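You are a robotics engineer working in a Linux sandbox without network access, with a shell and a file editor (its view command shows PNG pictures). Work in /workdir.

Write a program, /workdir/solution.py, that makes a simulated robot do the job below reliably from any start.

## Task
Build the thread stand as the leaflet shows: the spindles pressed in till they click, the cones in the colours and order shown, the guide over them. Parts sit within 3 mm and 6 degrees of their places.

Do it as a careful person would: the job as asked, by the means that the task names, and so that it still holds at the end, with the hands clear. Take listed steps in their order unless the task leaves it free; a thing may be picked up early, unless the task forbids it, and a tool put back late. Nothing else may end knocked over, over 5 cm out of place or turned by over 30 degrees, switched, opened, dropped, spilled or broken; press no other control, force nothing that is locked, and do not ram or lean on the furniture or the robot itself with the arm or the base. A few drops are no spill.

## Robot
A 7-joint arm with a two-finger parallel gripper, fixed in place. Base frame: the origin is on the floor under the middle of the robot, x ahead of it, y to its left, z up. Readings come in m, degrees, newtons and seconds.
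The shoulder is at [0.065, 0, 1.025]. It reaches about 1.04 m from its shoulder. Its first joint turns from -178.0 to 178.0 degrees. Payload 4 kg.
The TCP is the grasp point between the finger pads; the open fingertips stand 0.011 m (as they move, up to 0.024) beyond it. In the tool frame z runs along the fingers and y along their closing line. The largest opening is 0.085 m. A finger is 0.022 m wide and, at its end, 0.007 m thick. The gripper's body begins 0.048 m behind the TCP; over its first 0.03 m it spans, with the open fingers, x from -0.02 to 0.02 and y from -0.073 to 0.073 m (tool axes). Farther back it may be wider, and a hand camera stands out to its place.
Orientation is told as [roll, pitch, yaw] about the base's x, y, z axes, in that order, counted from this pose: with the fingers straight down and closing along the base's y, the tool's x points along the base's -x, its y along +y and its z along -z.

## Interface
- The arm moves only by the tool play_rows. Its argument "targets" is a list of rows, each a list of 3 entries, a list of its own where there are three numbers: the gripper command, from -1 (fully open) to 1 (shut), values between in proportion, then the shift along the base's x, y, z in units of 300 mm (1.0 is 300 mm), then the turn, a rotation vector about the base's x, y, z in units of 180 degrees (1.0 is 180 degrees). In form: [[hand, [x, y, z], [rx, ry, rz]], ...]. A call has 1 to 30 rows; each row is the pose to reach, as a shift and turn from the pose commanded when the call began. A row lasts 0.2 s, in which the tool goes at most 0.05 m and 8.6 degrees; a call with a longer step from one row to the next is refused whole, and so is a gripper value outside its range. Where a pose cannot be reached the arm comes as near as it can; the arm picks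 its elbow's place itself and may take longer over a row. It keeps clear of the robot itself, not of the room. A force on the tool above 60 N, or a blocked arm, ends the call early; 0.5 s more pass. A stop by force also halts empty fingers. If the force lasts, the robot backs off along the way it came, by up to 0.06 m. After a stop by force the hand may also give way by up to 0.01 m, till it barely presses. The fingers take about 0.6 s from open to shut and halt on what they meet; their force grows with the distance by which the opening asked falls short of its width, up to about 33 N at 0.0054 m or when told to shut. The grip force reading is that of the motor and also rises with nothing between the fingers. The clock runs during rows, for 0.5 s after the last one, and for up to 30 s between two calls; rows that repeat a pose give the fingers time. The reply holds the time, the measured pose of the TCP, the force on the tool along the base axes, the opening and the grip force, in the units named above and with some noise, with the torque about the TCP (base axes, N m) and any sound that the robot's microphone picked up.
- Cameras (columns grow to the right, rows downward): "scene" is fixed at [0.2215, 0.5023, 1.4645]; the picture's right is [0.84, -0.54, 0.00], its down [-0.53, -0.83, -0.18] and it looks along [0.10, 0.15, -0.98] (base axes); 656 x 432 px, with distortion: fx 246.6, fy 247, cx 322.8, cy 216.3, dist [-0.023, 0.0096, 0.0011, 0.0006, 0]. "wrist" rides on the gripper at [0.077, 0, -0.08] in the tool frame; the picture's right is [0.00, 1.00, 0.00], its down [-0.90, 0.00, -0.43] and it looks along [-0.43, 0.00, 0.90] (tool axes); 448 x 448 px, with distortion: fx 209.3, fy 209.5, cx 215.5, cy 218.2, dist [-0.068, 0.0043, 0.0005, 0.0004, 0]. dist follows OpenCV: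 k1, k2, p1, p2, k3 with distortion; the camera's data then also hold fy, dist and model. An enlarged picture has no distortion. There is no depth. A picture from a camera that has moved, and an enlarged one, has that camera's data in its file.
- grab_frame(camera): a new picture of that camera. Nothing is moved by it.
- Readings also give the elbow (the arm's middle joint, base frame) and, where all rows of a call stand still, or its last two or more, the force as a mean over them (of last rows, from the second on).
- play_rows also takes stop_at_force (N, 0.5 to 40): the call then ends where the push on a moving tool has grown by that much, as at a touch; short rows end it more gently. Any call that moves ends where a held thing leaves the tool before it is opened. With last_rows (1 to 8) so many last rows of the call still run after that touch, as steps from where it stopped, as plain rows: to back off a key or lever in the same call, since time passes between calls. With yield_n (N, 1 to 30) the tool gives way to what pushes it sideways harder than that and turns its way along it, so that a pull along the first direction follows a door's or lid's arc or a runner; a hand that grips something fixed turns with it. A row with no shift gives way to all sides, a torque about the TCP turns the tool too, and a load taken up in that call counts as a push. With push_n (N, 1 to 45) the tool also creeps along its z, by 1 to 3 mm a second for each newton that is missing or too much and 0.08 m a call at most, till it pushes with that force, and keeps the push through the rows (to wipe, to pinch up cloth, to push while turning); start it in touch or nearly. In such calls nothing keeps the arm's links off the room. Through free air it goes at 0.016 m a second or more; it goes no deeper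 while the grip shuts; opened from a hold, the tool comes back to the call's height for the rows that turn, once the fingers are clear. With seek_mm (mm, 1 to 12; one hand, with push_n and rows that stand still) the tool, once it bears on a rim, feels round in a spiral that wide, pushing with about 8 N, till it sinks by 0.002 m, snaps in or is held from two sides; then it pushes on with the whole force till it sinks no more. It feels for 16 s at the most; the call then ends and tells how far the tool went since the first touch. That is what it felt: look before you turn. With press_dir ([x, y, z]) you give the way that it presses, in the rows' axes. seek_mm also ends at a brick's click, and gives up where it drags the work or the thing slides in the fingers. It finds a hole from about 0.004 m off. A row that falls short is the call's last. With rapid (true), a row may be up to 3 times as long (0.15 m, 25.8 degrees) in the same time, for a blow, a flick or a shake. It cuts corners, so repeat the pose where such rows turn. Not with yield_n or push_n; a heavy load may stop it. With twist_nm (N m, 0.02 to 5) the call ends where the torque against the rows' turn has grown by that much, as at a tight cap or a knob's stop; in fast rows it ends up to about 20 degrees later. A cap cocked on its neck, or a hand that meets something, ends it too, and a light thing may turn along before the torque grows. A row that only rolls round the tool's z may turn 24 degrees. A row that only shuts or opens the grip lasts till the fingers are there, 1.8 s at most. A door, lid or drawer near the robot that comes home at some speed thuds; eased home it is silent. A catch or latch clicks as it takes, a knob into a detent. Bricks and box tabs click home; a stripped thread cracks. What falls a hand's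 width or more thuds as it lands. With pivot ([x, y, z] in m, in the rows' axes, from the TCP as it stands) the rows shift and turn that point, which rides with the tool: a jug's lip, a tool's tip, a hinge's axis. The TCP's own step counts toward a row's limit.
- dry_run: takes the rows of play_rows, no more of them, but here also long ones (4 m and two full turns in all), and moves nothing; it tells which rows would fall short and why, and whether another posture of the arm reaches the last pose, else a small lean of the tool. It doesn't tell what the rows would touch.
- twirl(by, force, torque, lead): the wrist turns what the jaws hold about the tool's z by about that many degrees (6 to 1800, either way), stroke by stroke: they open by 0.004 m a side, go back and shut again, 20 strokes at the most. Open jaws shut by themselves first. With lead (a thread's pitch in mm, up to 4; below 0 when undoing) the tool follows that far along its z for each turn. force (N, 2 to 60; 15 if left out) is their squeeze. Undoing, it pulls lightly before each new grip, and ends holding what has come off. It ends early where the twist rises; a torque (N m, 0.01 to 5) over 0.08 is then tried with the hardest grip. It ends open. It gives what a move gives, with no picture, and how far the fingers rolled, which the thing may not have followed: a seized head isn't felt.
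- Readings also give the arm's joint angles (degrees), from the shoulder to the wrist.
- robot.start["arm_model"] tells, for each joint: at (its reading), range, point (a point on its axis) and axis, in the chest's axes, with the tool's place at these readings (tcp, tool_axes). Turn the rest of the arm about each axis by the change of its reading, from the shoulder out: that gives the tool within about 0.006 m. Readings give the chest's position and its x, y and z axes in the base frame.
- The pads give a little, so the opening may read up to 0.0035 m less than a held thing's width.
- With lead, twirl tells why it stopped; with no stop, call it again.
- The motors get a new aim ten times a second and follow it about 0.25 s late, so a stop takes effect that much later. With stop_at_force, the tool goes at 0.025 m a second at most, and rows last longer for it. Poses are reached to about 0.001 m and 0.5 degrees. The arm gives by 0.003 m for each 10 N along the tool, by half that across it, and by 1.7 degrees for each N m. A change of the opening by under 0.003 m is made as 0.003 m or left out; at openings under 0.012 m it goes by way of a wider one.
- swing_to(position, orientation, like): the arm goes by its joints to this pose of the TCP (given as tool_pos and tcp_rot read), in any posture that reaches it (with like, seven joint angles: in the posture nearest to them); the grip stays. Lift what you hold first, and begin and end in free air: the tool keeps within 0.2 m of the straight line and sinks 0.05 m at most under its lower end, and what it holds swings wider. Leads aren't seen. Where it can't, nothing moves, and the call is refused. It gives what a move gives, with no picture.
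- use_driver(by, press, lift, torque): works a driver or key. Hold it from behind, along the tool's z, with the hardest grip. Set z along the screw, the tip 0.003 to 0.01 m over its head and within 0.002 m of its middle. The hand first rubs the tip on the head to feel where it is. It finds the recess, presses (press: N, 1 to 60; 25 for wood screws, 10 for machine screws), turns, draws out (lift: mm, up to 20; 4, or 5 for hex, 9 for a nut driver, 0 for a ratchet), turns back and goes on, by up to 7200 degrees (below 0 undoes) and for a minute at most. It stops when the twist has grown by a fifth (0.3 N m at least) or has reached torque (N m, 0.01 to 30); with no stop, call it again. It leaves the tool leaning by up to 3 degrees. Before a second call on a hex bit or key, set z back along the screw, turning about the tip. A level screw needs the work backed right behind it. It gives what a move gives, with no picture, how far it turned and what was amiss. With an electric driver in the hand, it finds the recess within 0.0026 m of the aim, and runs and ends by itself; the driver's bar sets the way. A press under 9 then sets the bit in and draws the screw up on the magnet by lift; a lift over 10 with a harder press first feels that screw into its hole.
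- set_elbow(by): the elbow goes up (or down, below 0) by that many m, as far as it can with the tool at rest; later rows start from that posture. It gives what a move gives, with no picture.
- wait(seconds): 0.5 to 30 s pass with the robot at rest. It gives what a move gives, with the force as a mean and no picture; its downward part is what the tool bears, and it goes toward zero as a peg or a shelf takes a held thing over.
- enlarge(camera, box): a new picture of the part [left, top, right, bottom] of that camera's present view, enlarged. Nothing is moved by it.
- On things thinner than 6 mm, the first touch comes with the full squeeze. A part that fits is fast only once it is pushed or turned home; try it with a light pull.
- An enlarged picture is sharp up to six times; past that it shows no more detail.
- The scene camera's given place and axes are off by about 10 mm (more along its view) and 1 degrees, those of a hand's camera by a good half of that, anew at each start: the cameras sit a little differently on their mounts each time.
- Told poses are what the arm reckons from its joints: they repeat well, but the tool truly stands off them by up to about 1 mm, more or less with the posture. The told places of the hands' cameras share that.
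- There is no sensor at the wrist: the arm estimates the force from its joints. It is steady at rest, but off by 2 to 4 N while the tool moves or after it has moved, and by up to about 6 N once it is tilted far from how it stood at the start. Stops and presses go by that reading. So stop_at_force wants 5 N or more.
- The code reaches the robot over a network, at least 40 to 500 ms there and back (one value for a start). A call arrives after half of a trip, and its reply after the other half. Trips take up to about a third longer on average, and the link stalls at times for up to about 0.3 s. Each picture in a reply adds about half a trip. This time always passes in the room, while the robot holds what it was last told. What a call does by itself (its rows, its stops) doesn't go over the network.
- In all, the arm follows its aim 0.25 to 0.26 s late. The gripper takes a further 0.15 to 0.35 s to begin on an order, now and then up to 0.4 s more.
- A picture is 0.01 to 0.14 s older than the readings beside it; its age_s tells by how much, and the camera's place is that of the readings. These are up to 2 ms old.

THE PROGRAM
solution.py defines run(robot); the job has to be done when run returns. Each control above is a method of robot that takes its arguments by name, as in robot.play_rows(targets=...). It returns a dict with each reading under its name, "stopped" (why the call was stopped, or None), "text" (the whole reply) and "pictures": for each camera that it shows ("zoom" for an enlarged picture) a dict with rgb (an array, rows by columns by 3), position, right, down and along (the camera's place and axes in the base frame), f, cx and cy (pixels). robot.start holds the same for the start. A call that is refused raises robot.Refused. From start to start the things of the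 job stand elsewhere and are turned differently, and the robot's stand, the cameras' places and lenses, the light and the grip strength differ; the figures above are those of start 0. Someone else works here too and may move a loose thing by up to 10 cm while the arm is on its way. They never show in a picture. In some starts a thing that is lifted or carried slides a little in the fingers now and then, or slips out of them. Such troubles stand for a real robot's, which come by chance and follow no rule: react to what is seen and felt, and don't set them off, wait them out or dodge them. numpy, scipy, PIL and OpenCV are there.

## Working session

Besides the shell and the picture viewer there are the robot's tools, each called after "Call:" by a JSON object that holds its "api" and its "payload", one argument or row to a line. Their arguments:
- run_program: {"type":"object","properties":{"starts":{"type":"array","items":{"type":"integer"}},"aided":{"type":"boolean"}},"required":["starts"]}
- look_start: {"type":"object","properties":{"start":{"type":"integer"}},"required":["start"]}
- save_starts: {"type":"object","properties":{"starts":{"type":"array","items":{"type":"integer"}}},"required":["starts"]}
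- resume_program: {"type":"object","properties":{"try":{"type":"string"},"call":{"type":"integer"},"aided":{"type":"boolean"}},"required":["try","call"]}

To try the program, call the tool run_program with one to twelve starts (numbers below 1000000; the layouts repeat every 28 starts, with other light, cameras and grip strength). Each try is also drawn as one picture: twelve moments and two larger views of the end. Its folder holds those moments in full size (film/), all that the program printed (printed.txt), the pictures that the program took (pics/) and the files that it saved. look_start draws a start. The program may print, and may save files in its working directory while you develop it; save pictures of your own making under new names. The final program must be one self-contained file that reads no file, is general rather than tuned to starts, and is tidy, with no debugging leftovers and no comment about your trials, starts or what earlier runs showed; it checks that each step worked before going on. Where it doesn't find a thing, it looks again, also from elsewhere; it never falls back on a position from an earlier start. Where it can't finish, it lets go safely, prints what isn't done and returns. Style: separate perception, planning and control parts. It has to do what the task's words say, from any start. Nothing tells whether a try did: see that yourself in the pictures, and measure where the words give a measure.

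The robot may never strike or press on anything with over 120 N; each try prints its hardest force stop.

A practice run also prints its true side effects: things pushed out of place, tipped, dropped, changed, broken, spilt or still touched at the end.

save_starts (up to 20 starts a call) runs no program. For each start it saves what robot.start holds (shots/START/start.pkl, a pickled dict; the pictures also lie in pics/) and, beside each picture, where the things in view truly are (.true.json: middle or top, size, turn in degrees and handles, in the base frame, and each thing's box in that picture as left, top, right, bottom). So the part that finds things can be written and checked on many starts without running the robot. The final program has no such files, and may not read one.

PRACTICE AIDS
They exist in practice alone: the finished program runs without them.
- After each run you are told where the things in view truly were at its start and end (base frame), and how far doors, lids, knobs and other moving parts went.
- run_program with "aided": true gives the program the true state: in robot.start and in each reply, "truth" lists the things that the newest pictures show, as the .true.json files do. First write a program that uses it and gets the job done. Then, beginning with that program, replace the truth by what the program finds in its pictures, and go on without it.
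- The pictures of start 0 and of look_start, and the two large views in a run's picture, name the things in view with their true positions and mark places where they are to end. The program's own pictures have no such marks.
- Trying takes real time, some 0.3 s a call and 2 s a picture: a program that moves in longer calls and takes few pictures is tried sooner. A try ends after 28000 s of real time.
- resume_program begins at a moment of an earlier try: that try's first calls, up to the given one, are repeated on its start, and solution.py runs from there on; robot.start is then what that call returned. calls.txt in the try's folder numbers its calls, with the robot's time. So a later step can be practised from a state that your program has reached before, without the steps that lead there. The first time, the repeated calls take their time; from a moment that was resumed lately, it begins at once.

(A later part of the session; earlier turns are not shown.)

```bash
cd /workdir && ls -la . src tmp runs && wc -l src/*.py && cat build.py harness.py tmp/run_survey.py
```

```text
.:
total 88
drwxr-xr-x  8 agent agent 4096 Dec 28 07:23 .
drwxr-xr-x 22 root  root  4096 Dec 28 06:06 ..
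-rw-r--r--  1 agent agent  368 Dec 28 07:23 build.py
-rw-r--r--  1 agent agent 4571 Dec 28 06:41 dev.py
-rw-r--r--  1 agent agent 2468 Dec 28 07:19 dv.py
-rw-r--r--  1 agent agent 5496 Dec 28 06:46 explore_lib.py
-rw-r--r--  1 agent agent 1413 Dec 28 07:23 fake.py
-rw-r--r--  1 agent agent  671 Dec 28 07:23 harness.py
-rw-r--r--  1 agent agent  724 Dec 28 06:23 mont.py
drwxr-xr-x  2 agent agent 4096 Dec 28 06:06 pics
-rwxr-xr-x  1 agent agent   75 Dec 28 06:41 py
drwxr-xr-x 10 agent agent 4096 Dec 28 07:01 runs
drwxr-xr-x 36 agent agent 4096 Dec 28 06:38 shots
-rw-r--r--  1 agent agent  423 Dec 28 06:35 showlog.py
-rw-r--r--  1 agent agent 6307 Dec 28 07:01 solution.py
drwxr-xr-x  2 agent agent 4096 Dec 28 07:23 src
drwxr-xr-x  3 agent agent 4096 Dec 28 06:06 start0
-rw-r--r--  1 agent agent 1767 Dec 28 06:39 tab.py
drwxr-xr-x  2 agent agent 4096 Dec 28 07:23 tmp

runs:
total 40
drwxr-xr-x 10 agent agent 4096 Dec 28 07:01 .
drwxr-xr-x  8 agent agent 4096 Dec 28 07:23 ..
drwxr-xr-x  3 agent agent 4096 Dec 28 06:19 002_start1
drwxr-xr-x  4 agent agent 4096 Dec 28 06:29 004_start0
drwxr-xr-x  4 agent agent 4096 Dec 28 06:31 005_start0
drwxr-xr-x  4 agent agent 4096 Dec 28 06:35 006_start0
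drwxr-xr-x  4 agent agent 4096 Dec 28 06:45 008_start0
drwxr-xr-x  4 agent agent 4096 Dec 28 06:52 009_start0
drwxr-xr-x  4 agent agent 4096 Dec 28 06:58 010_start0
drwxr-xr-x  4 agent agent 4096 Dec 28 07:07 011_start0

src:
total 84
drwxr-xr-x 2 agent agent  4096 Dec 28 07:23 .
drwxr-xr-x 8 agent agent  4096 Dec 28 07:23 ..
-rw-r--r-- 1 agent agent  9187 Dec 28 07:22 a_geometry.py
-rw-r--r-- 1 agent agent  8266 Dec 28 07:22 b_kit.py
-rw-r--r-- 1 agent agent 14910 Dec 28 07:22 c_vision.py
-rw-r--r-- 1 agent agent  1444 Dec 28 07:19 d_search.py
-rw-r--r-- 1 agent agent 17096 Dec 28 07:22 e_planning.py
-rw-r--r-- 1 agent agent  5901 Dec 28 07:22 f_control.py
-rw-r--r-- 1 agent agent  1312 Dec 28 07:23 g_job.py

tmp:
total 16140
drwxr-xr-x 2 agent agent    4096 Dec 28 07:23 .
drwxr-xr-x 8 agent agent    4096 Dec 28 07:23 ..
-rw-r--r-- 1 agent agent    7364 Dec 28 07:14 a_geometry_old.py
-rw-r--r-- 1 agent agent     440 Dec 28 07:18 cal0.pkl
-rw-r--r-- 1 agent agent     782 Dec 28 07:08 crop.py
-rw-r--r-- 1 agent agent   13944 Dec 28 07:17 cv_bak.py
-rw-r--r-- 1 agent agent    6770 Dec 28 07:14 edit1.py
-rw-r--r-- 1 agent agent    1975 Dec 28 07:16 edit2.py
-rw-r--r-- 1 agent agent    5512 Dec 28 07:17 edit3.py
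-rw-r--r-- 1 agent agent    4756 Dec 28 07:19 edit4.py
-rw-r--r-- 1 agent agent    3089 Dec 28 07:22 edit5.py
-rw-r--r-- 1 agent agent     773 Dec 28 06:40 g1.py
-rw-r--r-- 1 agent agent     972 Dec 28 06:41 g2.py
-rw-r--r-- 1 agent agent    3068 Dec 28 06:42 g3.py
-rw-r--r-- 1 agent agent    1067 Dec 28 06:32 k.py
-rw-r--r-- 1 agent agent    1267 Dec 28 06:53 k2.py
-rw-r--r-- 1 agent agent 3203624 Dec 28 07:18 m1.png
-rw-r--r-- 1 agent agent 3966283 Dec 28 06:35 m2.png
-rw-r--r-- 1 agent agent 5386023 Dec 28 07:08 m6.png
-rw-r--r-- 1 agent agent     589 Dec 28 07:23 run_survey.py
-rw-r--r-- 1 agent agent     517 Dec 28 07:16 t1.py
-rw-r--r-- 1 agent agent     387 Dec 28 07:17 t2.py
-rw-r--r-- 1 agent agent    1543 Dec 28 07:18 t3.py
-rw-r--r-- 1 agent agent     342 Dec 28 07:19 t4.py
-rw-r--r-- 1 agent agent     444 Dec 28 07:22 t5.py
-rw-r--r-- 1 agent agent     601 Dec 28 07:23 t6.py
-rw-r--r-- 1 agent agent 1863831 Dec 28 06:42 v0.png
-rw-r--r-- 1 agent agent 1969030 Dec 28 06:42 v5.png
-rw-r--r-- 1 agent agent     300 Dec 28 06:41 x0.pkl
  219 src/a_geometry.py
  163 src/b_kit.py
  275 src/c_vision.py
   23 src/d_search.py
  315 src/e_planning.py
  126 src/f_control.py
   31 src/g_job.py
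 1152 total
import sys,glob,re
parts=[open(f).read() for f in sorted(glob.glob('/workdir/src/[a-z]_*.py'))]
text='\n\n'.join(re.sub(r'^from \w+ import \*  # LINK\n\n*','',p,flags=re.M) for p in parts)
for extra in sys.argv[1:]: text+='\n\n'+open(extra).read()
open('/workdir/solution.py','w').write(text); compile(text,'solution.py','exec'); print(len(text.splitlines()),'lines')
import pickle as _pk, time as _tm, traceback as _tb
class Logged:
    def __init__(s,robot):
        s._r=robot; s.start=robot.start; s.Refused=robot.Refused; s.log=[]; s.t0=_tm.time()
    def __getattr__(s,name):
        def call(**kw):
            o=getattr(s._r,name)(**kw); s.log.append((name,kw,o,_tm.time()-s.t0)); return o
        return call
    def save(s): _pk.dump((dict(s.start),s.log),open('log.pkl','wb'))
_run=run
def run(robot):
    r=Logged(robot)
    try: _run(r)
    except Exception: print(_tb.format_exc())
    finally:
        r.save(); print('calls',len(r.log),'real %.0f'%(_tm.time()-r.t0),'sim',max([o.get('time_s',0) for _,_,o,_ in r.log]+[0]))
def run(robot):
    job=Job(robot)
    base=find_base(View(robot.start['pictures']['scene'],Camera()))
    w=job.world=World(base,base); job.planner=Planner(job.arm.kinematics,w)
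    views=list(job.looks(FIRST_LOOKS))
    w.leaflet=base@pose([.03,.088,-.01])
    job.eyes.look_closely(apply(w.leaflet@LEAFLET_FACE,np.array([[-220,0,0],[220,0,0],[220,280,0],[-220,280,0]])*MM))
    job.eyes.look_closely(apply(w.leaflet@LEAFLET_FACE,np.array([[-30,0,0],[240,0,0],[240,140,0],[-30,140,0]])*MM))
    views+=list(job.looks(SIDE_LOOKS))
    print(len(views),np.degrees(job.arm.joints).round())
```

```bash
cd /workdir && cat src/a_geometry.py src/b_kit.py
```

```text
"""Builds the thread stand of the leaflet: spindles, cone holders, cones, mast and guide.

The file has five parts: geometry and the shapes of the kit, perception, planning, control, and the job.
Lengths are in metres and poses are 4 x 4 matrices in the robot's base frame unless a name says otherwise.
"""
import copy
import itertools
from dataclasses import dataclass, field
from functools import cached_property, lru_cache

import cv2
import numpy as np
from scipy.spatial.transform import Rotation

# ======================================================================================================
# Geometry
# ======================================================================================================

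MM = 0.001
DEG = np.pi / 180
EX, EY, UP = np.eye(3)


def unit(v):
    return v / np.maximum(np.linalg.norm(v, axis=-1, keepdims=True), 1e-12)


def turn(rotvec):
    rotvec = np.array(rotvec, float)
    return Rotation.from_rotvec(rotvec.reshape(-1, 3)).as_matrix().reshape(rotvec.shape + (3,))


def turn_between(a, b):
    """Rotation vector, in base axes, that takes the orientation of pose a to that of pose b."""
    return Rotation.from_matrix(b[..., :3, :3] @ np.swapaxes(a[..., :3, :3], -1, -2)).as_rotvec()


def angle_between(a, b):
    return np.arccos(np.clip(np.sum(unit(a) * unit(b), axis=-1), -1, 1))


def pose(place=(0, 0, 0), axes=np.eye(3)):
    place, axes = np.asarray(place, float), np.asarray(axes, float)
    out = np.zeros(np.broadcast_shapes(place.shape[:-1], axes.shape[:-2]) + (4, 4))
    out[..., :3, :3], out[..., :3, 3], out[..., 3, 3] = axes, place, 1
    return out


def inverse(frame):
    back = np.swapaxes(frame[..., :3, :3], -1, -2)
    return pose(-(back @ frame[..., :3, 3:])[..., 0], back)


def apply(frame, points):
    """Points of a frame (or of a stack of frames) in the outer axes."""
    points = np.asarray(points, float)
    if points.ndim == 1:
        return frame[..., :3, :3] @ points + frame[..., :3, 3]
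    return points @ np.swapaxes(frame[..., :3, :3], -1, -2) + frame[..., None, :3, 3]


def shifted(frame, by):
    return pose(frame[..., :3, 3] + by, frame[..., :3, :3])


def raised(frame, by):
    """The frame moved along its own z."""
    return shifted(frame, by * frame[..., :3, 2])


def nudge(step):
    """Pose of a small step: three shifts, then a rotation vector."""
    return pose(step[..., :3], turn(step[..., 3:]))


def step_of(frame):
    return np.r_[frame[:3, 3], Rotation.from_matrix(frame[:3, :3]).as_rotvec()]


def axes_from(z, x_hint):
    """Right-handed axes with the given z, and x as near to the hint as can be."""
    z = unit(np.asarray(z, float))
    y = unit(np.cross(z, x_hint))
    return np.stack([np.cross(y, z), y, np.broadcast_to(z, y.shape)], axis=-1)


def heading(angle):
    return np.stack([np.cos(angle), np.sin(angle), np.zeros_like(angle)], axis=-1)


def blend(a, b, shares):
    """Poses on the straight way from a to b."""
    shares = np.asarray(shares, float)[:, None]
    return pose(a[:3, 3] + shares * (b[:3, 3] - a[:3, 3]), turn(shares * turn_between(a, b)) @ a[:3, :3])


class Box:
    """Convex piece given by its limits along x, y and z of a frame, in millimetres."""

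    def __init__(self, xs, ys, zs, frame=np.eye(4)):
        low, high = np.array([xs, ys, zs], float).T * MM
        self.half = (high - low) / 2
        self.centre, self.axes = apply(frame, (low + high) / 2), frame[:3, :3]
        self.corners = apply(frame, list(itertools.product(*zip(low, high))))
        normals = np.vstack([self.axes.T, -self.axes.T])
        self.planes = np.c_[normals, -np.tile(self.half, 2) - normals @ self.centre]

    def lines(self, _eye):
        return [(self.corners[i], self.corners[i | bit]) for i in range(8) for bit in (1, 2, 4) if not i & bit]

    def distance(self, points):
        return outside(np.abs((points - self.centre) @ self.axes) - self.half)

    def balls(self):
        radius = self.half.min()
        rows = [np.linspace(-h + radius, h - radius, int(np.ceil(h / radius - 0.3))) for h in self.half]
        centres = np.array(list(itertools.product(*rows))) @ self.axes.T + self.centre
        return np.vstack([np.c_[centres, np.full(len(centres), radius)], np.c_[self.corners, np.zeros(8)]])


class Frustum:
    """Convex piece of revolution about z, from (height, radius) to (height, radius), in millimetres."""

    def __init__(self, foot, head):
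        (self.z0, self.r0), (self.z1, self.r1) = np.array([foot, head], float) * MM
        self.slope = (self.r1 - self.r0) / (self.z1 - self.z0)
        around = heading(np.arange(20) * np.pi / 10)
        self.corners = np.vstack([around * self.r0 + UP * self.z0, around * self.r1 + UP * self.z1])
        sides = np.c_[around - UP * self.slope, np.full(20, self.slope * self.z0 - self.r0)]
        self.planes = np.vstack([sides / np.hypot(1, self.slope), [0, 0, 1, -self.z1], [0, 0, -1, self.z0]])

    def radius_at(self, z):
        return self.r0 + self.slope * (z - self.z0)

    def lines(self, eye):
        """The two straight lines of the outline as seen from the eye."""
        ratio = self.radius_at(eye[2]) / max(np.hypot(eye[0], eye[1]), 1e-9)
        if abs(ratio) >= 1:
            return []
        sides = heading(np.arctan2(eye[1], eye[0]) + np.arccos(ratio) * np.array([1, -1]))
        return [(side * self.r0 + UP * self.z0, side * self.r1 + UP * self.z1) for side in sides]

    def distance(self, points):
        z = points[..., 2]
        side = np.hypot(points[..., 0], points[..., 1]) - self.radius_at(np.clip(z, self.z0, self.z1))
        return outside(np.stack([side / np.hypot(1, self.slope), np.maximum(self.z0 - z, z - self.z1)], axis=-1))

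    def balls(self):
        low, high = self.z0 + self.r0, self.z1 - self.r1
        z = np.linspace(low, high, int((high - low) / self.r1) + 2 if high > low else 0)
        rims = self.corners[::2] if self.r0 > 5 * MM else self.corners[::5]
        return np.vstack([np.c_[z[:, None] * UP, self.radius_at(z)], np.c_[rims, np.zeros(len(rims))]])


def outside(excess):
    """Signed distance from the amounts by which points exceed limits that are square to each other."""
    return np.linalg.norm(np.maximum(excess, 0), axis=-1) + np.minimum(excess.max(-1), 0)


class Shape:
    """A union of convex pieces, with the edges by which it is recognised.

    outlined: pieces whose straight edges count; rings: circles about z (x, y, z, radius, in mm);
    loops: closed chains of straight edges (mm).
    """
    SAMPLES = 36

    def __init__(self, pieces, outlined=(), rings=(), loops=()):
        self.pieces, self.outlined = pieces, outlined
        self.rings = np.array(rings, float).reshape(-1, 1, 4) * MM
        loops = [np.array(loop, float) * MM for loop in loops]
        self.segments = [pair for loop in loops for pair in zip(loop, np.roll(loop, -1, axis=0))]
        self.corners = np.vstack([piece.corners for piece in pieces])
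        self.low, self.high = self.corners.min(0), self.corners.max(0)
        self.middle = (self.low + self.high) / 2
        self.radius = np.linalg.norm(self.corners - self.middle, axis=1).max()

    @cached_property
    def balls(self):
        """Balls (x, y, z, radius) that stand in for the shape when it is tested against others."""
        return np.vstack([piece.balls() for piece in self.pieces])

    def distance(self, points):
        return np.min([piece.distance(points) for piece in self.pieces], axis=0)

    def hides(self, eye, points, margin):
        """Which points lie behind the shape, grown by the margin, as seen from the eye (shape's frame)."""
        rays = (points - eye).T
        hidden = np.zeros(len(points), bool)
        for piece in self.pieces:
            gap = piece.planes[:, :3] @ eye + piece.planes[:, 3] - margin
            rate = piece.planes[:, :3] @ rays
            with np.errstate(divide="ignore", invalid="ignore"):
                at = -gap[:, None] / rate
            enter, leave = np.where(rate < 0, at, 0).max(0), np.where(rate >= 0, at, 1).min(0)
            hidden |= (0 < enter) & (enter < np.minimum(leave, 1))
        return hidden

    def edges(self, eye):
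        """Points and directions along each edge (edges by samples by 3), as seen from the eye (shape's frame)."""
        ends = np.reshape(self.segments + [line for piece in self.outlined for line in piece.lines(eye)], (-1, 2, 3))
        start, span = ends[:, :1], ends[:, 1:] - ends[:, :1]
        around = heading(np.arange(self.SAMPLES) * 2 * np.pi / self.SAMPLES)
        straight = start + span * np.linspace(0.07, 0.93, self.SAMPLES)[:, None]
        round_ = self.rings[..., :3] + self.rings[..., 3:] * around
        ways = [np.broadcast_to(unit(span), straight.shape), np.broadcast_to(np.cross(UP, around), round_.shape)]
        return np.concatenate([straight, round_]), np.concatenate(ways)


def lathe(profile):
    return [Frustum(a, b) for a, b in zip(profile, profile[1:]) if b[0] > a[0]]


def rectangle(xs, ys, z):
    return [(xs[0], ys[0], z), (xs[1], ys[0], z), (xs[1], ys[1], z), (xs[0], ys[1], z)]


def square(half, z, y=0):
    return rectangle((-half, half), (y - half, y + half), z)
from a_geometry import *  # LINK

# ------------------------------------------------------------------------------------------------------
# The kit, its board and the hand (figures in millimetres)
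# ------------------------------------------------------------------------------------------------------

# The base's frame: origin under its middle, x along the row of holes, y toward the socket.
HOLES = [(x, -15) for x in (-111, -37, 37, 111)]
SOCKET_Y = 38.4
BASE_TOP = 18
BASE_PLATE = Box((-155, 155), (-55, 55), (0, BASE_TOP))
BASE = Shape([BASE_PLATE, Box((-11.3, 11.3), (SOCKET_Y - 11.3, SOCKET_Y + 11.3), (BASE_TOP, 46))],
             rings=[(x, y, BASE_TOP, 4.5) for x, y in HOLES],
             loops=[rectangle((-155, 155), (-55, 55), BASE_TOP), square(11.3, 45, SOCKET_Y), square(7.3, 46, SOCKET_Y)])

# The job board and what is fixed on it, in the frame of the base that it carries.
BOARD = Box((-340, 340), (-218, 62), (-10, 0))
RACK = Box((173, 327), (15, 39), (0, 22))
RESTS = ([Box((x - 6, x + 6), (-108, -76), (0, 8)) for x in (-80, 80)] + [Box((-5, 5), (-147, -137), (0, 6))]
         + [Box((x - 7, x + 7), (-204, -187), (0, 26)) for x in (-75, 75)])
TABLE = Box((-520, 520), (-330, 420), (-60, -10))
FIXTURES = Shape([BOARD, RACK, *RESTS, TABLE])
HEADROOM = Shape([Box((-450, 450), (-240, 330), (-10, 290))])
WORK_AREA = np.array([(-410, 410), (-240, 310)]) * MM

# The leaflet's frame: origin in the middle of its lower edge, y toward its back.
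LEAFLET_SIZE = (420, 281)
LEAFLET_FACE = pose(axes=turn(EX * 70 * DEG))
LEAFLET = Shape([Box((-210, 210), (0, LEAFLET_SIZE[1]), (-5, 0), LEAFLET_FACE),
                 Box((-210, 210), (0, 193), (0, 6)), Box((-150, 150), (70, 150), (0, 170))],
                loops=[apply(LEAFLET_FACE, rectangle((-210, 210), (0, LEAFLET_SIZE[1]), 0))])

SPINDLE = Shape(lathe([(0, 3), (1, 4), (109, 4), (110, 3)]), outlined=lathe([(1, 4), (109, 4)]),
                rings=[(0, 0, 110, 3), (0, 0, 109, 4), (0, 0, 1, 4), (0, 0, 0, 3)])
HOLDER = Shape(lathe([(0, 29.9), (4, 29.9), (4, 16.4), (25, 16.4), (40, 12)]),
               outlined=lathe([(4, 16.4), (25, 16.4), (40, 12)]),
               rings=[(0, 0, 0, 29.9), (0, 0, 4, 29.9), (0, 0, 40, 12), (0, 0, 40, 4.35), (0, 0, 0, 4.35)])
CONE = Shape(lathe([(0, 20), (6, 20), (6, 24), (10.5, 27.8), (98, 17), (102, 13.6), (102, 12.3), (110, 11.6)]),
             outlined=lathe([(10.5, 27.8), (98, 17)]),
             rings=[(0, 0, 110, 11.6), (0, 0, 110, 8.6), (0, 0, 10.5, 27.8), (0, 0, 0, 20), (0, 0, 0, 17)])
MAST = Shape([Box((-6, 6), (-6, 6), (1, 239)), Box((-5, 5), (-5, 5), (0, 240))],
             outlined=[Box((-6, 6), (-6, 6), (1, 239))], loops=[square(5, 0), square(5, 240)])
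GUIDE_PIECES = [Box((-10.3, 10.3), (-10.3, 10.3), (0, 28)), Box((-6, 6), (-46, -10), (20, 28)),
                Box((-125, 125), (-61.3, -45.3), (20, 28))]
GUIDE = Shape(GUIDE_PIECES, outlined=GUIDE_PIECES, rings=[(x, -53.3, 28.4, r) for x, _ in HOLES for r in (5.6, 2.8)])


def fingertip(width):
    """How far the fingertips stand beyond the TCP at this opening (both in mm)."""
    return np.sqrt(57.5 ** 2 - (width / 2 - 5.7) ** 2) - 33


@lru_cache(maxsize=None)
def hand_shape(width):
    """The gripper, its camera and the wrist in the tool's frame, at an opening in whole millimetres."""
    def link(start, end, half_width, thickness):
        start, end = np.r_[0, start], np.r_[0, end]
        frame = pose(start * MM, axes_from(end - start, EX))
        ends = (-thickness / 2, np.linalg.norm(end - start) + thickness / 2)
        return Box((-half_width, half_width), (-thickness / 2, thickness / 2), ends, frame)

    tip = fingertip(width)
    knuckle = np.array([width / 2 + 7.5, tip - 44.5])
    swing = 33.3 * DEG - np.arcsin((knuckle[0] - 13.2) / 57.5)
    crank = np.array([30.6, -83.5]) + 31.7 * np.array([np.cos(swing), np.sin(swing)])
    heel = knuckle + (18, -6.5)
    pieces = [Box((-19, 19), (-28, 28), (-62, -48)), Box((-20, 20), (-40, 40), (-80, -60)),
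              Box((62, 93), (-15, 15), (-108, -74)),
              Box((20, 75), (-46, 46), (-172, -138)), *lathe([(-310, 47), (-135, 47), (-135, 39), (-78, 39)])]
    for side in ((1, 1), (-1, 1)):
        pieces += [Box((-11, 11), sorted([side[0] * width / 2, side[0] * (width / 2 + 7.5)]), (tip - 37.5, tip)),
                   link((knuckle + (1, 25)) * side, (knuckle + (2, 2)) * side, 12, 12),
                   link((knuckle + (5, 11)) * side, heel * side, 13.5, 13),
                   link(heel * side, crank * side, 13.5, 13),
                   link(np.multiply((13.2, -77.5), side), knuckle * side, 19.5, 13),
                   link(np.multiply((30.6, -83.5), side), crank * side, 12, 16)]
    return Shape(pieces)


@dataclass(eq=False)
class Kind:
    """What all parts of one sort have in common. Their z points up when they are in place."""
    name: str
    shape: Shape
    turns: int              # how many turns about z look alike (0: all of them)
    reversible: bool        # whether either end may be the lower one
    rests: tuple            # tilts about x (degrees) at which it lies on a flat top
    holds: tuple            # (height, width) at which the fingers may take it, mm
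    bites: tuple            # how far the fingertips may pass its axis when they come from the side, mm
    tilt: float             # best angle between the fingers' way and its axis, degrees
    entry: float            # travel from meeting its counterpart to sitting home, mm
    detail: float           # finest pixel that helps to measure it, mm


SPINDLES = Kind("spindle", SPINDLE, 0, True, (0, 90), ((98, 8),), (20, 2.6), 18, 13, 0.12)
HOLDERS = Kind("cone holder", HOLDER, 0, False, (0, 116, 180), ((22, 33),), (20,), 28, 97, 0.25)
CONES = Kind("cone", CONE, 0, False, (0, 97), ((80, 41), (62, 45)), (20,), 20, 93, 0.6)
MASTS = Kind("mast", MAST, 4, True, (90,), ((140, 12), (165, 12)), (10.5, 4.3), 58, 28, 0.2)
GUIDES = Kind("guide", GUIDE, 1, False, (0, 21.4, 180), ((18, 21),), (20,), 20, 20, 0.3)


@dataclass(eq=False)
class Seat:
    """The place of one part in the finished stand, relative to the base or to the part that carries it."""
    kind: Kind
    offset: np.ndarray
    carrier: "Seat" = None
    colour: str = None
    part: "Part" = None

    @property
    def name(self):
        return f"{self.colour} {self.kind.name}" if self.colour else self.kind.name


@dataclass(eq=False)
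class Part:
    kind: Kind
    pose: np.ndarray
    colour: str = None

    @property
    def middle(self):
        return apply(self.pose, self.kind.shape.middle)


def stand_seats(cone_colours):
    """All seats in the order of the leaflet's steps; the colours are those of the cones from left to right."""
    spindles = [Seat(SPINDLES, pose(np.array([x, y, 5]) * MM)) for x, y in HOLES]
    holders = [Seat(HOLDERS, pose(UP * 13 * MM), spindle) for spindle in spindles]
    cones = [Seat(CONES, pose(UP * 17 * MM), spindle, colour) for spindle, colour in zip(spindles, cone_colours)]
    mast = Seat(MASTS, pose(np.array([0, SOCKET_Y, BASE_TOP]) * MM))
    return spindles + holders + cones + [mast, Seat(GUIDES, pose(UP * 220 * MM), mast)]


@dataclass
class World:
    """What is known of the things on the table."""
    board: np.ndarray
    base: np.ndarray
    leaflet: np.ndarray = None
    parts: list = field(default_factory=list)
    seats: list = field(default_factory=list)
    surveyed: bool = False

    def fixtures(self):
        return [(FIXTURES, self.board), (BASE, self.base)]

    def things(self, *without):
        """Everything that stands on the table, as (shape, pose); room for the unknown where it is not yet surveyed."""
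        if self.leaflet is None:
            return [(HEADROOM, self.board)]
        unknown = [] if self.surveyed else [(HEADROOM, shifted(self.board, -UP * 160 * MM))]
        return [(LEAFLET, self.leaflet), *unknown] + [(p.kind.shape, p.pose) for p in self.parts if p not in without]

    def bodies(self, *without):
        return self.fixtures() + self.things(*without)

    def loose(self):
        return [part for part in self.parts if all(seat.part is not part for seat in self.seats)]

    def place_of(self, seat):
        return (self.base if seat.carrier is None else seat.carrier.part.pose) @ seat.offset
```

```bash
cd /workdir && cat src/c_vision.py src/d_search.py
```

```text
from b_kit import *  # LINK

# ======================================================================================================
# Perception
# ======================================================================================================


@dataclass
class Camera:
    """A camera, with the correction (in its own frame) of the pose that is told for it."""
    mount: np.ndarray = field(default_factory=lambda: np.eye(4))


class View:
    """One picture and what it takes to relate its pixels to the room."""

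    def __init__(self, picture, camera, tool=None, hand=None):
        left, _, right = np.linalg.svd(np.column_stack([picture["right"], picture["down"], picture["along"]]))
        self.told = pose(picture["position"], left @ right)
        self.camera, self.tool = camera, tool
        self.covers = [] if hand is None else [(hand, tool)]
        self.focal = np.array([picture["f"], picture.get("fy", picture["f"])], float)
        self.centre = np.array([picture["cx"], picture["cy"]], float) - 0.5
        self.distortion = np.array(picture.get("dist", np.zeros(5)), float)
        self.rgb = np.asarray(picture["rgb"], np.float32)
        self.size = np.array(self.rgb.shape[1::-1])
        self.tone = cv2.GaussianBlur(255 * (self.rgb / 255) ** 0.75, (0, 0), 0.7)
        self.edge_maps = {}

    @property
    def pose(self):
        return self.told @ self.camera.mount

    @property
    def eye(self):
        return self.pose[:3, 3]

    def carried(self, tool, hand=None):
        """This view as if the tool that bears the camera had stood at another pose."""
        other = copy.copy(self)
        other.told, other.tool = tool @ inverse(self.tool) @ self.told, tool
        other.covers = [(hand or self.covers[0][0], tool)]
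        return other

    def project(self, points):
        """Pixels of points; those beside or behind the camera fall far outside the picture."""
        local = (points - self.eye) @ self.pose[:3, :3]
        x, y = np.moveaxis(np.clip(local[..., :2] / np.maximum(local[..., 2:], 1e-6), -1.9, 1.9), -1, 0)
        k1, k2, p1, p2, k3 = self.distortion
        r2 = x * x + y * y
        gain = 1 + np.minimum(r2, 3) * (k1 + np.minimum(r2, 3) * (k2 + r2 * k3))
        bent = [x * gain + 2 * p1 * x * y + p2 * (r2 + 2 * x * x), y * gain + p1 * (r2 + 2 * y * y) + 2 * p2 * x * y]
        return np.stack(bent, axis=-1) * self.focal + self.centre

    def on_level(self, pixels, height):
        """The points at a height that show at these pixels."""
        matrix = np.array([[self.focal[0], 0, self.centre[0]], [0, self.focal[1], self.centre[1]], [0, 0, 1]])
        flat = cv2.undistortPoints(np.asarray(pixels, float).reshape(-1, 1, 2), matrix, self.distortion)[:, 0]
        rays = np.c_[flat, np.ones(len(flat))] @ self.pose[:3, :3].T
        return self.eye + rays * (height - self.eye[2]) / np.minimum(rays[:, 2:], -1e-3)

    def frames(self, pixels, border=2):
        return ((pixels >= border) & (pixels <= self.size - 1 - border)).all(-1)

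    def pixel_size(self, point):
        return np.linalg.norm(point - self.eye) / self.focal[0]

    def shows(self, points, covers=()):
        """Which points lie in the picture, clear of the hand and of the given (shape, pose) pairs."""
        shown = self.frames(self.project(points))
        for shape, frame in [*self.covers, *covers]:
            rays, to_middle = points - self.eye, apply(frame, shape.middle) - self.eye
            nearest = np.clip(rays @ to_middle / (rays ** 2).sum(-1), 0, 1)[..., None] * rays
            doubtful = shown & (np.linalg.norm(nearest - to_middle, axis=-1) < shape.radius)
            if doubtful.any():
                back = inverse(frame)
                shown[doubtful] = ~shape.hides(apply(back, self.eye), apply(back, points[doubtful]), 0.4 * MM)
        return shown

    def sample(self, image, pixels):
        """Values of an image-sized array at pixels, which may be stacked in any way."""
        x, y = np.moveaxis(np.clip(np.rint(pixels), 0, self.size - 1).astype(int), -1, 0)
        return image[y, x]

    @cached_property
    def grain(self):
        """Per pixel, the way across the edge there as a complex number of twice its angle, near 0 in flat places."""
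        slope = cv2.Sobel(self.tone, cv2.CV_32F, 1, 0) / 8 + 1j * cv2.Sobel(self.tone, cv2.CV_32F, 0, 1) / 8
        doubled, power = (slope ** 2).sum(-1), (np.abs(slope) ** 2).sum(-1)
        real, imaginary, power = (cv2.GaussianBlur(a, (0, 0), 0.8) for a in (doubled.real, doubled.imag, power))
        return (real + 1j * imaginary) / (power + 12)

    def edge_near(self, pixels, across, slack):
        """How clearly an edge with the given way across it passes within `slack` pixels, from 0 to 1."""
        slack = int(min(slack, 16))
        if slack not in self.edge_maps:
            disc = cv2.getStructuringElement(cv2.MORPH_ELLIPSE, (2 * slack + 1, 2 * slack + 1))
            fits = [(self.grain * np.exp(-1j * k * np.pi / 6)).real.astype(np.float32) for k in range(12)]
            self.edge_maps[slack] = np.stack([cv2.dilate(np.maximum(fit, 0) ** 3, disc) for fit in fits])
        x, y = np.moveaxis(np.clip(np.rint(pixels), 0, self.size - 1).astype(int), -1, 0)
        way = np.rint(np.arctan2(across[..., 1], across[..., 0]) * 12 / np.pi).astype(int) % 12
        return self.edge_maps[slack][way, y, x] * self.frames(pixels)


class Outline:
    """The edge points of a shape at a pose that a view shows, with their pixels and the ways across them."""

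    def __init__(self, view, shape, frame, covers=()):
        eye = apply(inverse(frame), view.eye)
        local, ways = shape.edges(eye)
        facing = ~shape.hides(eye, local.reshape(-1, 3), -0.4 * MM).reshape(local.shape[:2])
        shown = facing.copy()
        shown[facing] = view.shows(apply(frame, local[facing]), covers)
        gaps = np.linalg.norm(np.diff(view.project(apply(frame, local)), axis=1), axis=-1).mean(1)
        stride = np.ceil(np.maximum(shown.sum(1) / 18, 2 / (gaps + 1e-6))).astype(int)[:, None]
        kept = shown & (np.cumsum(shown, axis=1) % stride == stride // 2)
        self.view, self.share, self.local = view, shown.sum() / max(facing.sum(), 1), local[kept]
        points = apply(frame, self.local)
        self.pixels = view.project(points)
        self.along = unit(view.project(points + ways[kept] @ frame[:3, :3].T * 1e-4) - self.pixels)
        self.across = self.along[:, ::-1] * (1, -1)
        self.pixel_size = view.pixel_size(apply(frame, shape.middle))
        self.offsets = self.strengths = None

    def seek(self, reach):
        """Notes for each point the strongest edges of the picture that run its way within reach (m)."""
        span = int(np.clip(reach / self.pixel_size, 2, 40))
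        steps = np.arange(-span - 1, span + 1.1, 0.5)
        strip = (self.pixels[:, None, None] + self.across[:, None, None] * steps[:, None, None]
                 + self.along[:, None, None] * np.array([-1.2, 0, 1.2])[:, None]).astype(np.float32)
        strip = strip.reshape(len(strip), -1, 2)
        tones = cv2.remap(self.view.tone, strip, None, cv2.INTER_LINEAR, borderMode=cv2.BORDER_REPLICATE)
        tones = tones.reshape(len(strip), len(steps), 3, 3)
        rise = np.linalg.norm((tones[:, 2:] - tones[:, :-2]).mean(2), axis=-1)
        drift = np.linalg.norm(tones[:, 1:-1, 2] - tones[:, 1:-1, 0], axis=-1) / 2.4
        before, here, after = rise[:, :-2], rise[:, 1:-1], rise[:, 2:]
        peaks = np.where((here >= before) & (here > after) & (here > 2.5 + 1.5 * drift[:, 1:-1]), here, 0)
        places = steps[2:-2] + 0.25 * np.clip((before - after) / np.minimum(before - 2 * here + after, -1e-6), -2, 2)
        best = np.argsort(-peaks, axis=1)[:, :4]
        self.offsets, self.strengths = np.take_along_axis(places, best, 1), np.take_along_axis(peaks, best, 1)

    def misfit(self, frame, tolerance):
        """Per point: its place, its distance from the likeliest edge (pixels), that distance's gradient, a weight."""
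        points = apply(frame, self.local)
        moved = self.view.project(points[None] + np.vstack([np.zeros(3), np.eye(3) * 1e-5])[:, None])
        across = ((moved - self.pixels) * self.across).sum(-1)
        errors = across[0][:, None] - self.offsets
        scale = max(tolerance / self.pixel_size, 0.45)
        weights = np.sqrt(self.strengths / (self.strengths + 25)) / (1 + (errors / scale) ** 2) ** 2
        pick = np.arange(len(points)), weights.argmax(1)
        noise = np.hypot(0.5 * scale, 0.15 * MM / self.pixel_size)
        return points, errors[pick], (across[1:] - across[0]).T / 1e-5, weights[pick] / (2 * noise) ** 2

    def support(self):
        """Per point, how well the picture bears it out, from -1 (an edge runs across it) to 1."""
        way = self.across[:, 0] + 1j * self.across[:, 1]
        return (self.view.sample(self.view.grain, self.pixels) * np.conj(way) ** 2).real


def outlines(views, shape, frame, covers=(), reach=None):
    found = [Outline(view, shape, frame, covers) for view in views]
    found = [outline for outline in found if len(outline.local) >= 5]
    if reach:
        for outline in found:
            outline.seek(reach)
    return found


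def support(views, shape, frame, covers=()):
    """How well the views bear out a shape at a pose (0 if they don't show it), and the most of it that one shows."""
    seen = outlines(views, shape, frame, covers)
    if not seen:
        return 0.0, 0.0
    return np.concatenate([outline.support() for outline in seen]).mean(), max(outline.share for outline in seen)


class Guess:
    """Where a thing is expected: a pose, and how far off it may be.

    spread: three shifts (mm) and three turns (degrees) in the frame `about`; a point stands for level axes there.
    """

    def __init__(self, frame, spread, about):
        self.frame = frame
        self.spread = np.array(spread, float) * np.repeat([MM, DEG], 3)
        self.about = about if np.ndim(about) == 2 else pose(about)

    def at(self, steps):
        return self.about @ nudge(steps) @ inverse(self.about) @ self.frame

    def play(self, shape):
        """About how far the shape's points may be from where they are expected."""
        arm = np.linalg.norm(apply(self.frame, shape.middle) - self.about[:3, 3]) + 0.6 * shape.radius
        return np.hypot(self.spread[:3].max(), arm * self.spread[3:].max())


def scan(views, shape, guess, covers, count=4):
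    """A few distinct steps from the guess at which the shape's edges lie near edges of the views."""
    seen = outlines(views, shape, guess.frame, covers)
    random = np.random.default_rng(0)
    steps = random.normal(size=(1500, 6))
    play = guess.play(shape)
    for slack in (0.4, 0.2, 0.1):
        frames, scores = guess.at(steps * guess.spread), -0.002 * (steps ** 2).sum(1)
        for outline in seen:
            some = slice(None, None, len(outline.local) * len(seen) // 120 + 1)
            pixels = outline.view.project(apply(frames, outline.local[some]))
            near = outline.view.edge_near(pixels, outline.across[some], slack * play / outline.pixel_size)
            scores += near.mean(1) / len(seen)
        best = distinct(steps[np.argsort(-scores)[:300]], 2 * slack, 24, guess, shape, play)
        steps = np.vstack([best, np.repeat(best, 30, axis=0) + random.normal(size=(30 * len(best), 6)) * slack])
    return best[:count] * guess.spread


def distinct(steps, share, count, guess, shape, play):
    """The first steps, in units of the guess's spread, that put the shape at places apart from each other."""
    ends = apply(guess.at(steps * guess.spread), [shape.low, shape.high])
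    kept, left = [], np.ones(len(steps), bool)
    while left.any() and len(kept) < count:
        kept.append(left.argmax())
        left &= np.linalg.norm(ends - ends[kept[-1]], axis=-1).max(1) > share * play
    return steps[kept]


def refine(views, shape, guess, covers, step, reach):
    """The step from the guess, near the given one, at which the shape's edges best match the views."""
    stiffness, axes = np.diag(1 / guess.spread ** 2), guess.about[:3, :3]
    while reach > 0.4 * MM:
        seen = outlines(views, shape, guess.at(step), covers, reach)
        for tolerance in reach * np.array([0.6, 0.4, 0.3, 0.2]):
            matrix, pull, frame = stiffness.copy(), stiffness @ step, guess.at(step)
            for outline in seen:
                points, errors, gradients, weights = outline.misfit(frame, tolerance)
                rows = np.c_[gradients @ axes, np.cross(points - apply(guess.about, step[:3]), gradients) @ axes]
                matrix += rows.T @ (rows * weights[:, None])
                pull += rows.T @ (errors * weights)
            step = step - np.linalg.solve(matrix, pull)
        reach /= 2.2
    return step


def locate(views, shape, guess, covers=()):
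    """The pose near the guess that the views bear out best, and how well they do."""
    reach = np.clip(0.4 * guess.play(shape), 1.2 * MM, 4 * MM)
    found = []
    for step in [np.zeros(6), *scan(views, shape, guess, covers)]:
        step = refine(views, shape, guess, covers, step, reach)
        borne = support(views, shape, guess.at(step), covers)[0]
        found.append((borne - 0.004 * ((step / guess.spread) ** 2).sum(), borne, guess.at(step)))
    _, borne, frame = max(found, key=lambda entry: entry[0])
    return frame, borne


def calibrate(views, base, covers=()):
    """Corrects the mount of the views' camera together with the base's pose, which is returned."""
    camera = views[0].camera
    stiffness = np.diag(1 / np.r_[[8 * MM] * 3, [1 * DEG] * 3, [50 * MM] * 3, 0.05 * DEG, 0.05 * DEG, 5 * DEG] ** 2)
    apart = [locate([view], BASE, Guess(base, (8, 8, 8, 0.7, 0.7, 1), base), covers)[0] for view in views]
    for tolerances in ((30, 15, 8, 4, 2, 1), (1.5, 1, 0.6, 0.4), (0.6, 0.4, 0.3, 0.2)):
        seen = [outline for view, frame in zip(views, apart) for outline in outlines([view], BASE, frame, covers, 2 * MM)]
        for tolerance in tolerances:
            matrix = stiffness.copy()
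            pull = stiffness @ np.r_[step_of(camera.mount), np.zeros(3), np.cross(UP, base[:3, 2])]
            for outline in seen:
                points, errors, gradients, weights = outline.misfit(base, tolerance * MM)
                eye, axes = outline.view.eye, outline.view.pose[:3, :3]
                rows = np.c_[-gradients @ axes, -np.cross(points - eye, gradients) @ axes,
                             gradients, np.cross(points - base[:3, 3], gradients)]
                matrix += rows.T @ (rows * weights[:, None])
                pull += rows.T @ (errors * weights)
            step = -np.linalg.solve(matrix, pull)
            camera.mount = camera.mount @ nudge(step[:6])
            base = pose(base[:3, 3] + step[6:9], turn(step[9:]) @ base[:3, :3])
        apart = [base] * len(views)
    return base
from c_vision import *  # LINK


def find_base(view):
    """The base's pose from one picture, by its colour, its size and its edges; None if it doesn't show."""
    logs = np.log(cv2.GaussianBlur(view.rgb, (0, 0), 1) + 8)
    red, green, blue = np.moveaxis(logs - np.median(logs - logs.mean(-1, keepdims=True), axis=(0, 1)), -1, 0)
    found = []
    for least in (0.12, 0.25):
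        teal = (np.minimum(green, blue) - red > least) & (np.abs(blue - green) < 0.22)
        teal = cv2.morphologyEx(teal.astype(np.uint8), cv2.MORPH_OPEN, np.ones((3, 3)))
        blobs = sorted(cv2.findContours(teal, cv2.RETR_EXTERNAL, cv2.CHAIN_APPROX_NONE)[0], key=cv2.contourArea)
        for blob in blobs[-4:]:
            rim = view.on_level(blob[:, 0], view.eye[2] - 1) - view.eye
            middle, sides, angle = cv2.minAreaRect(rim[:, :2].astype(np.float32))
            if not 2.1 * min(sides) < max(sides) < 3.5 * min(sides):
                continue
            top = view.eye + np.r_[middle, -1] * 2 * BASE_PLATE.half[0] / max(sides)
            for yaw in angle + 90 * (sides[1] > sides[0]) + np.array([0, 180]):
                frame = pose(top - UP * BASE_TOP * MM, turn(UP * yaw * DEG))
                found.append(locate([view], BASE, Guess(frame, (6, 6, 15, 1, 1, 2), frame)))
    frame, borne = max(found, key=lambda entry: entry[1], default=(None, 0))
    return pose(frame[:3, 3], axes_from(UP, frame[:3, 0])) if borne > 0.55 else None
```

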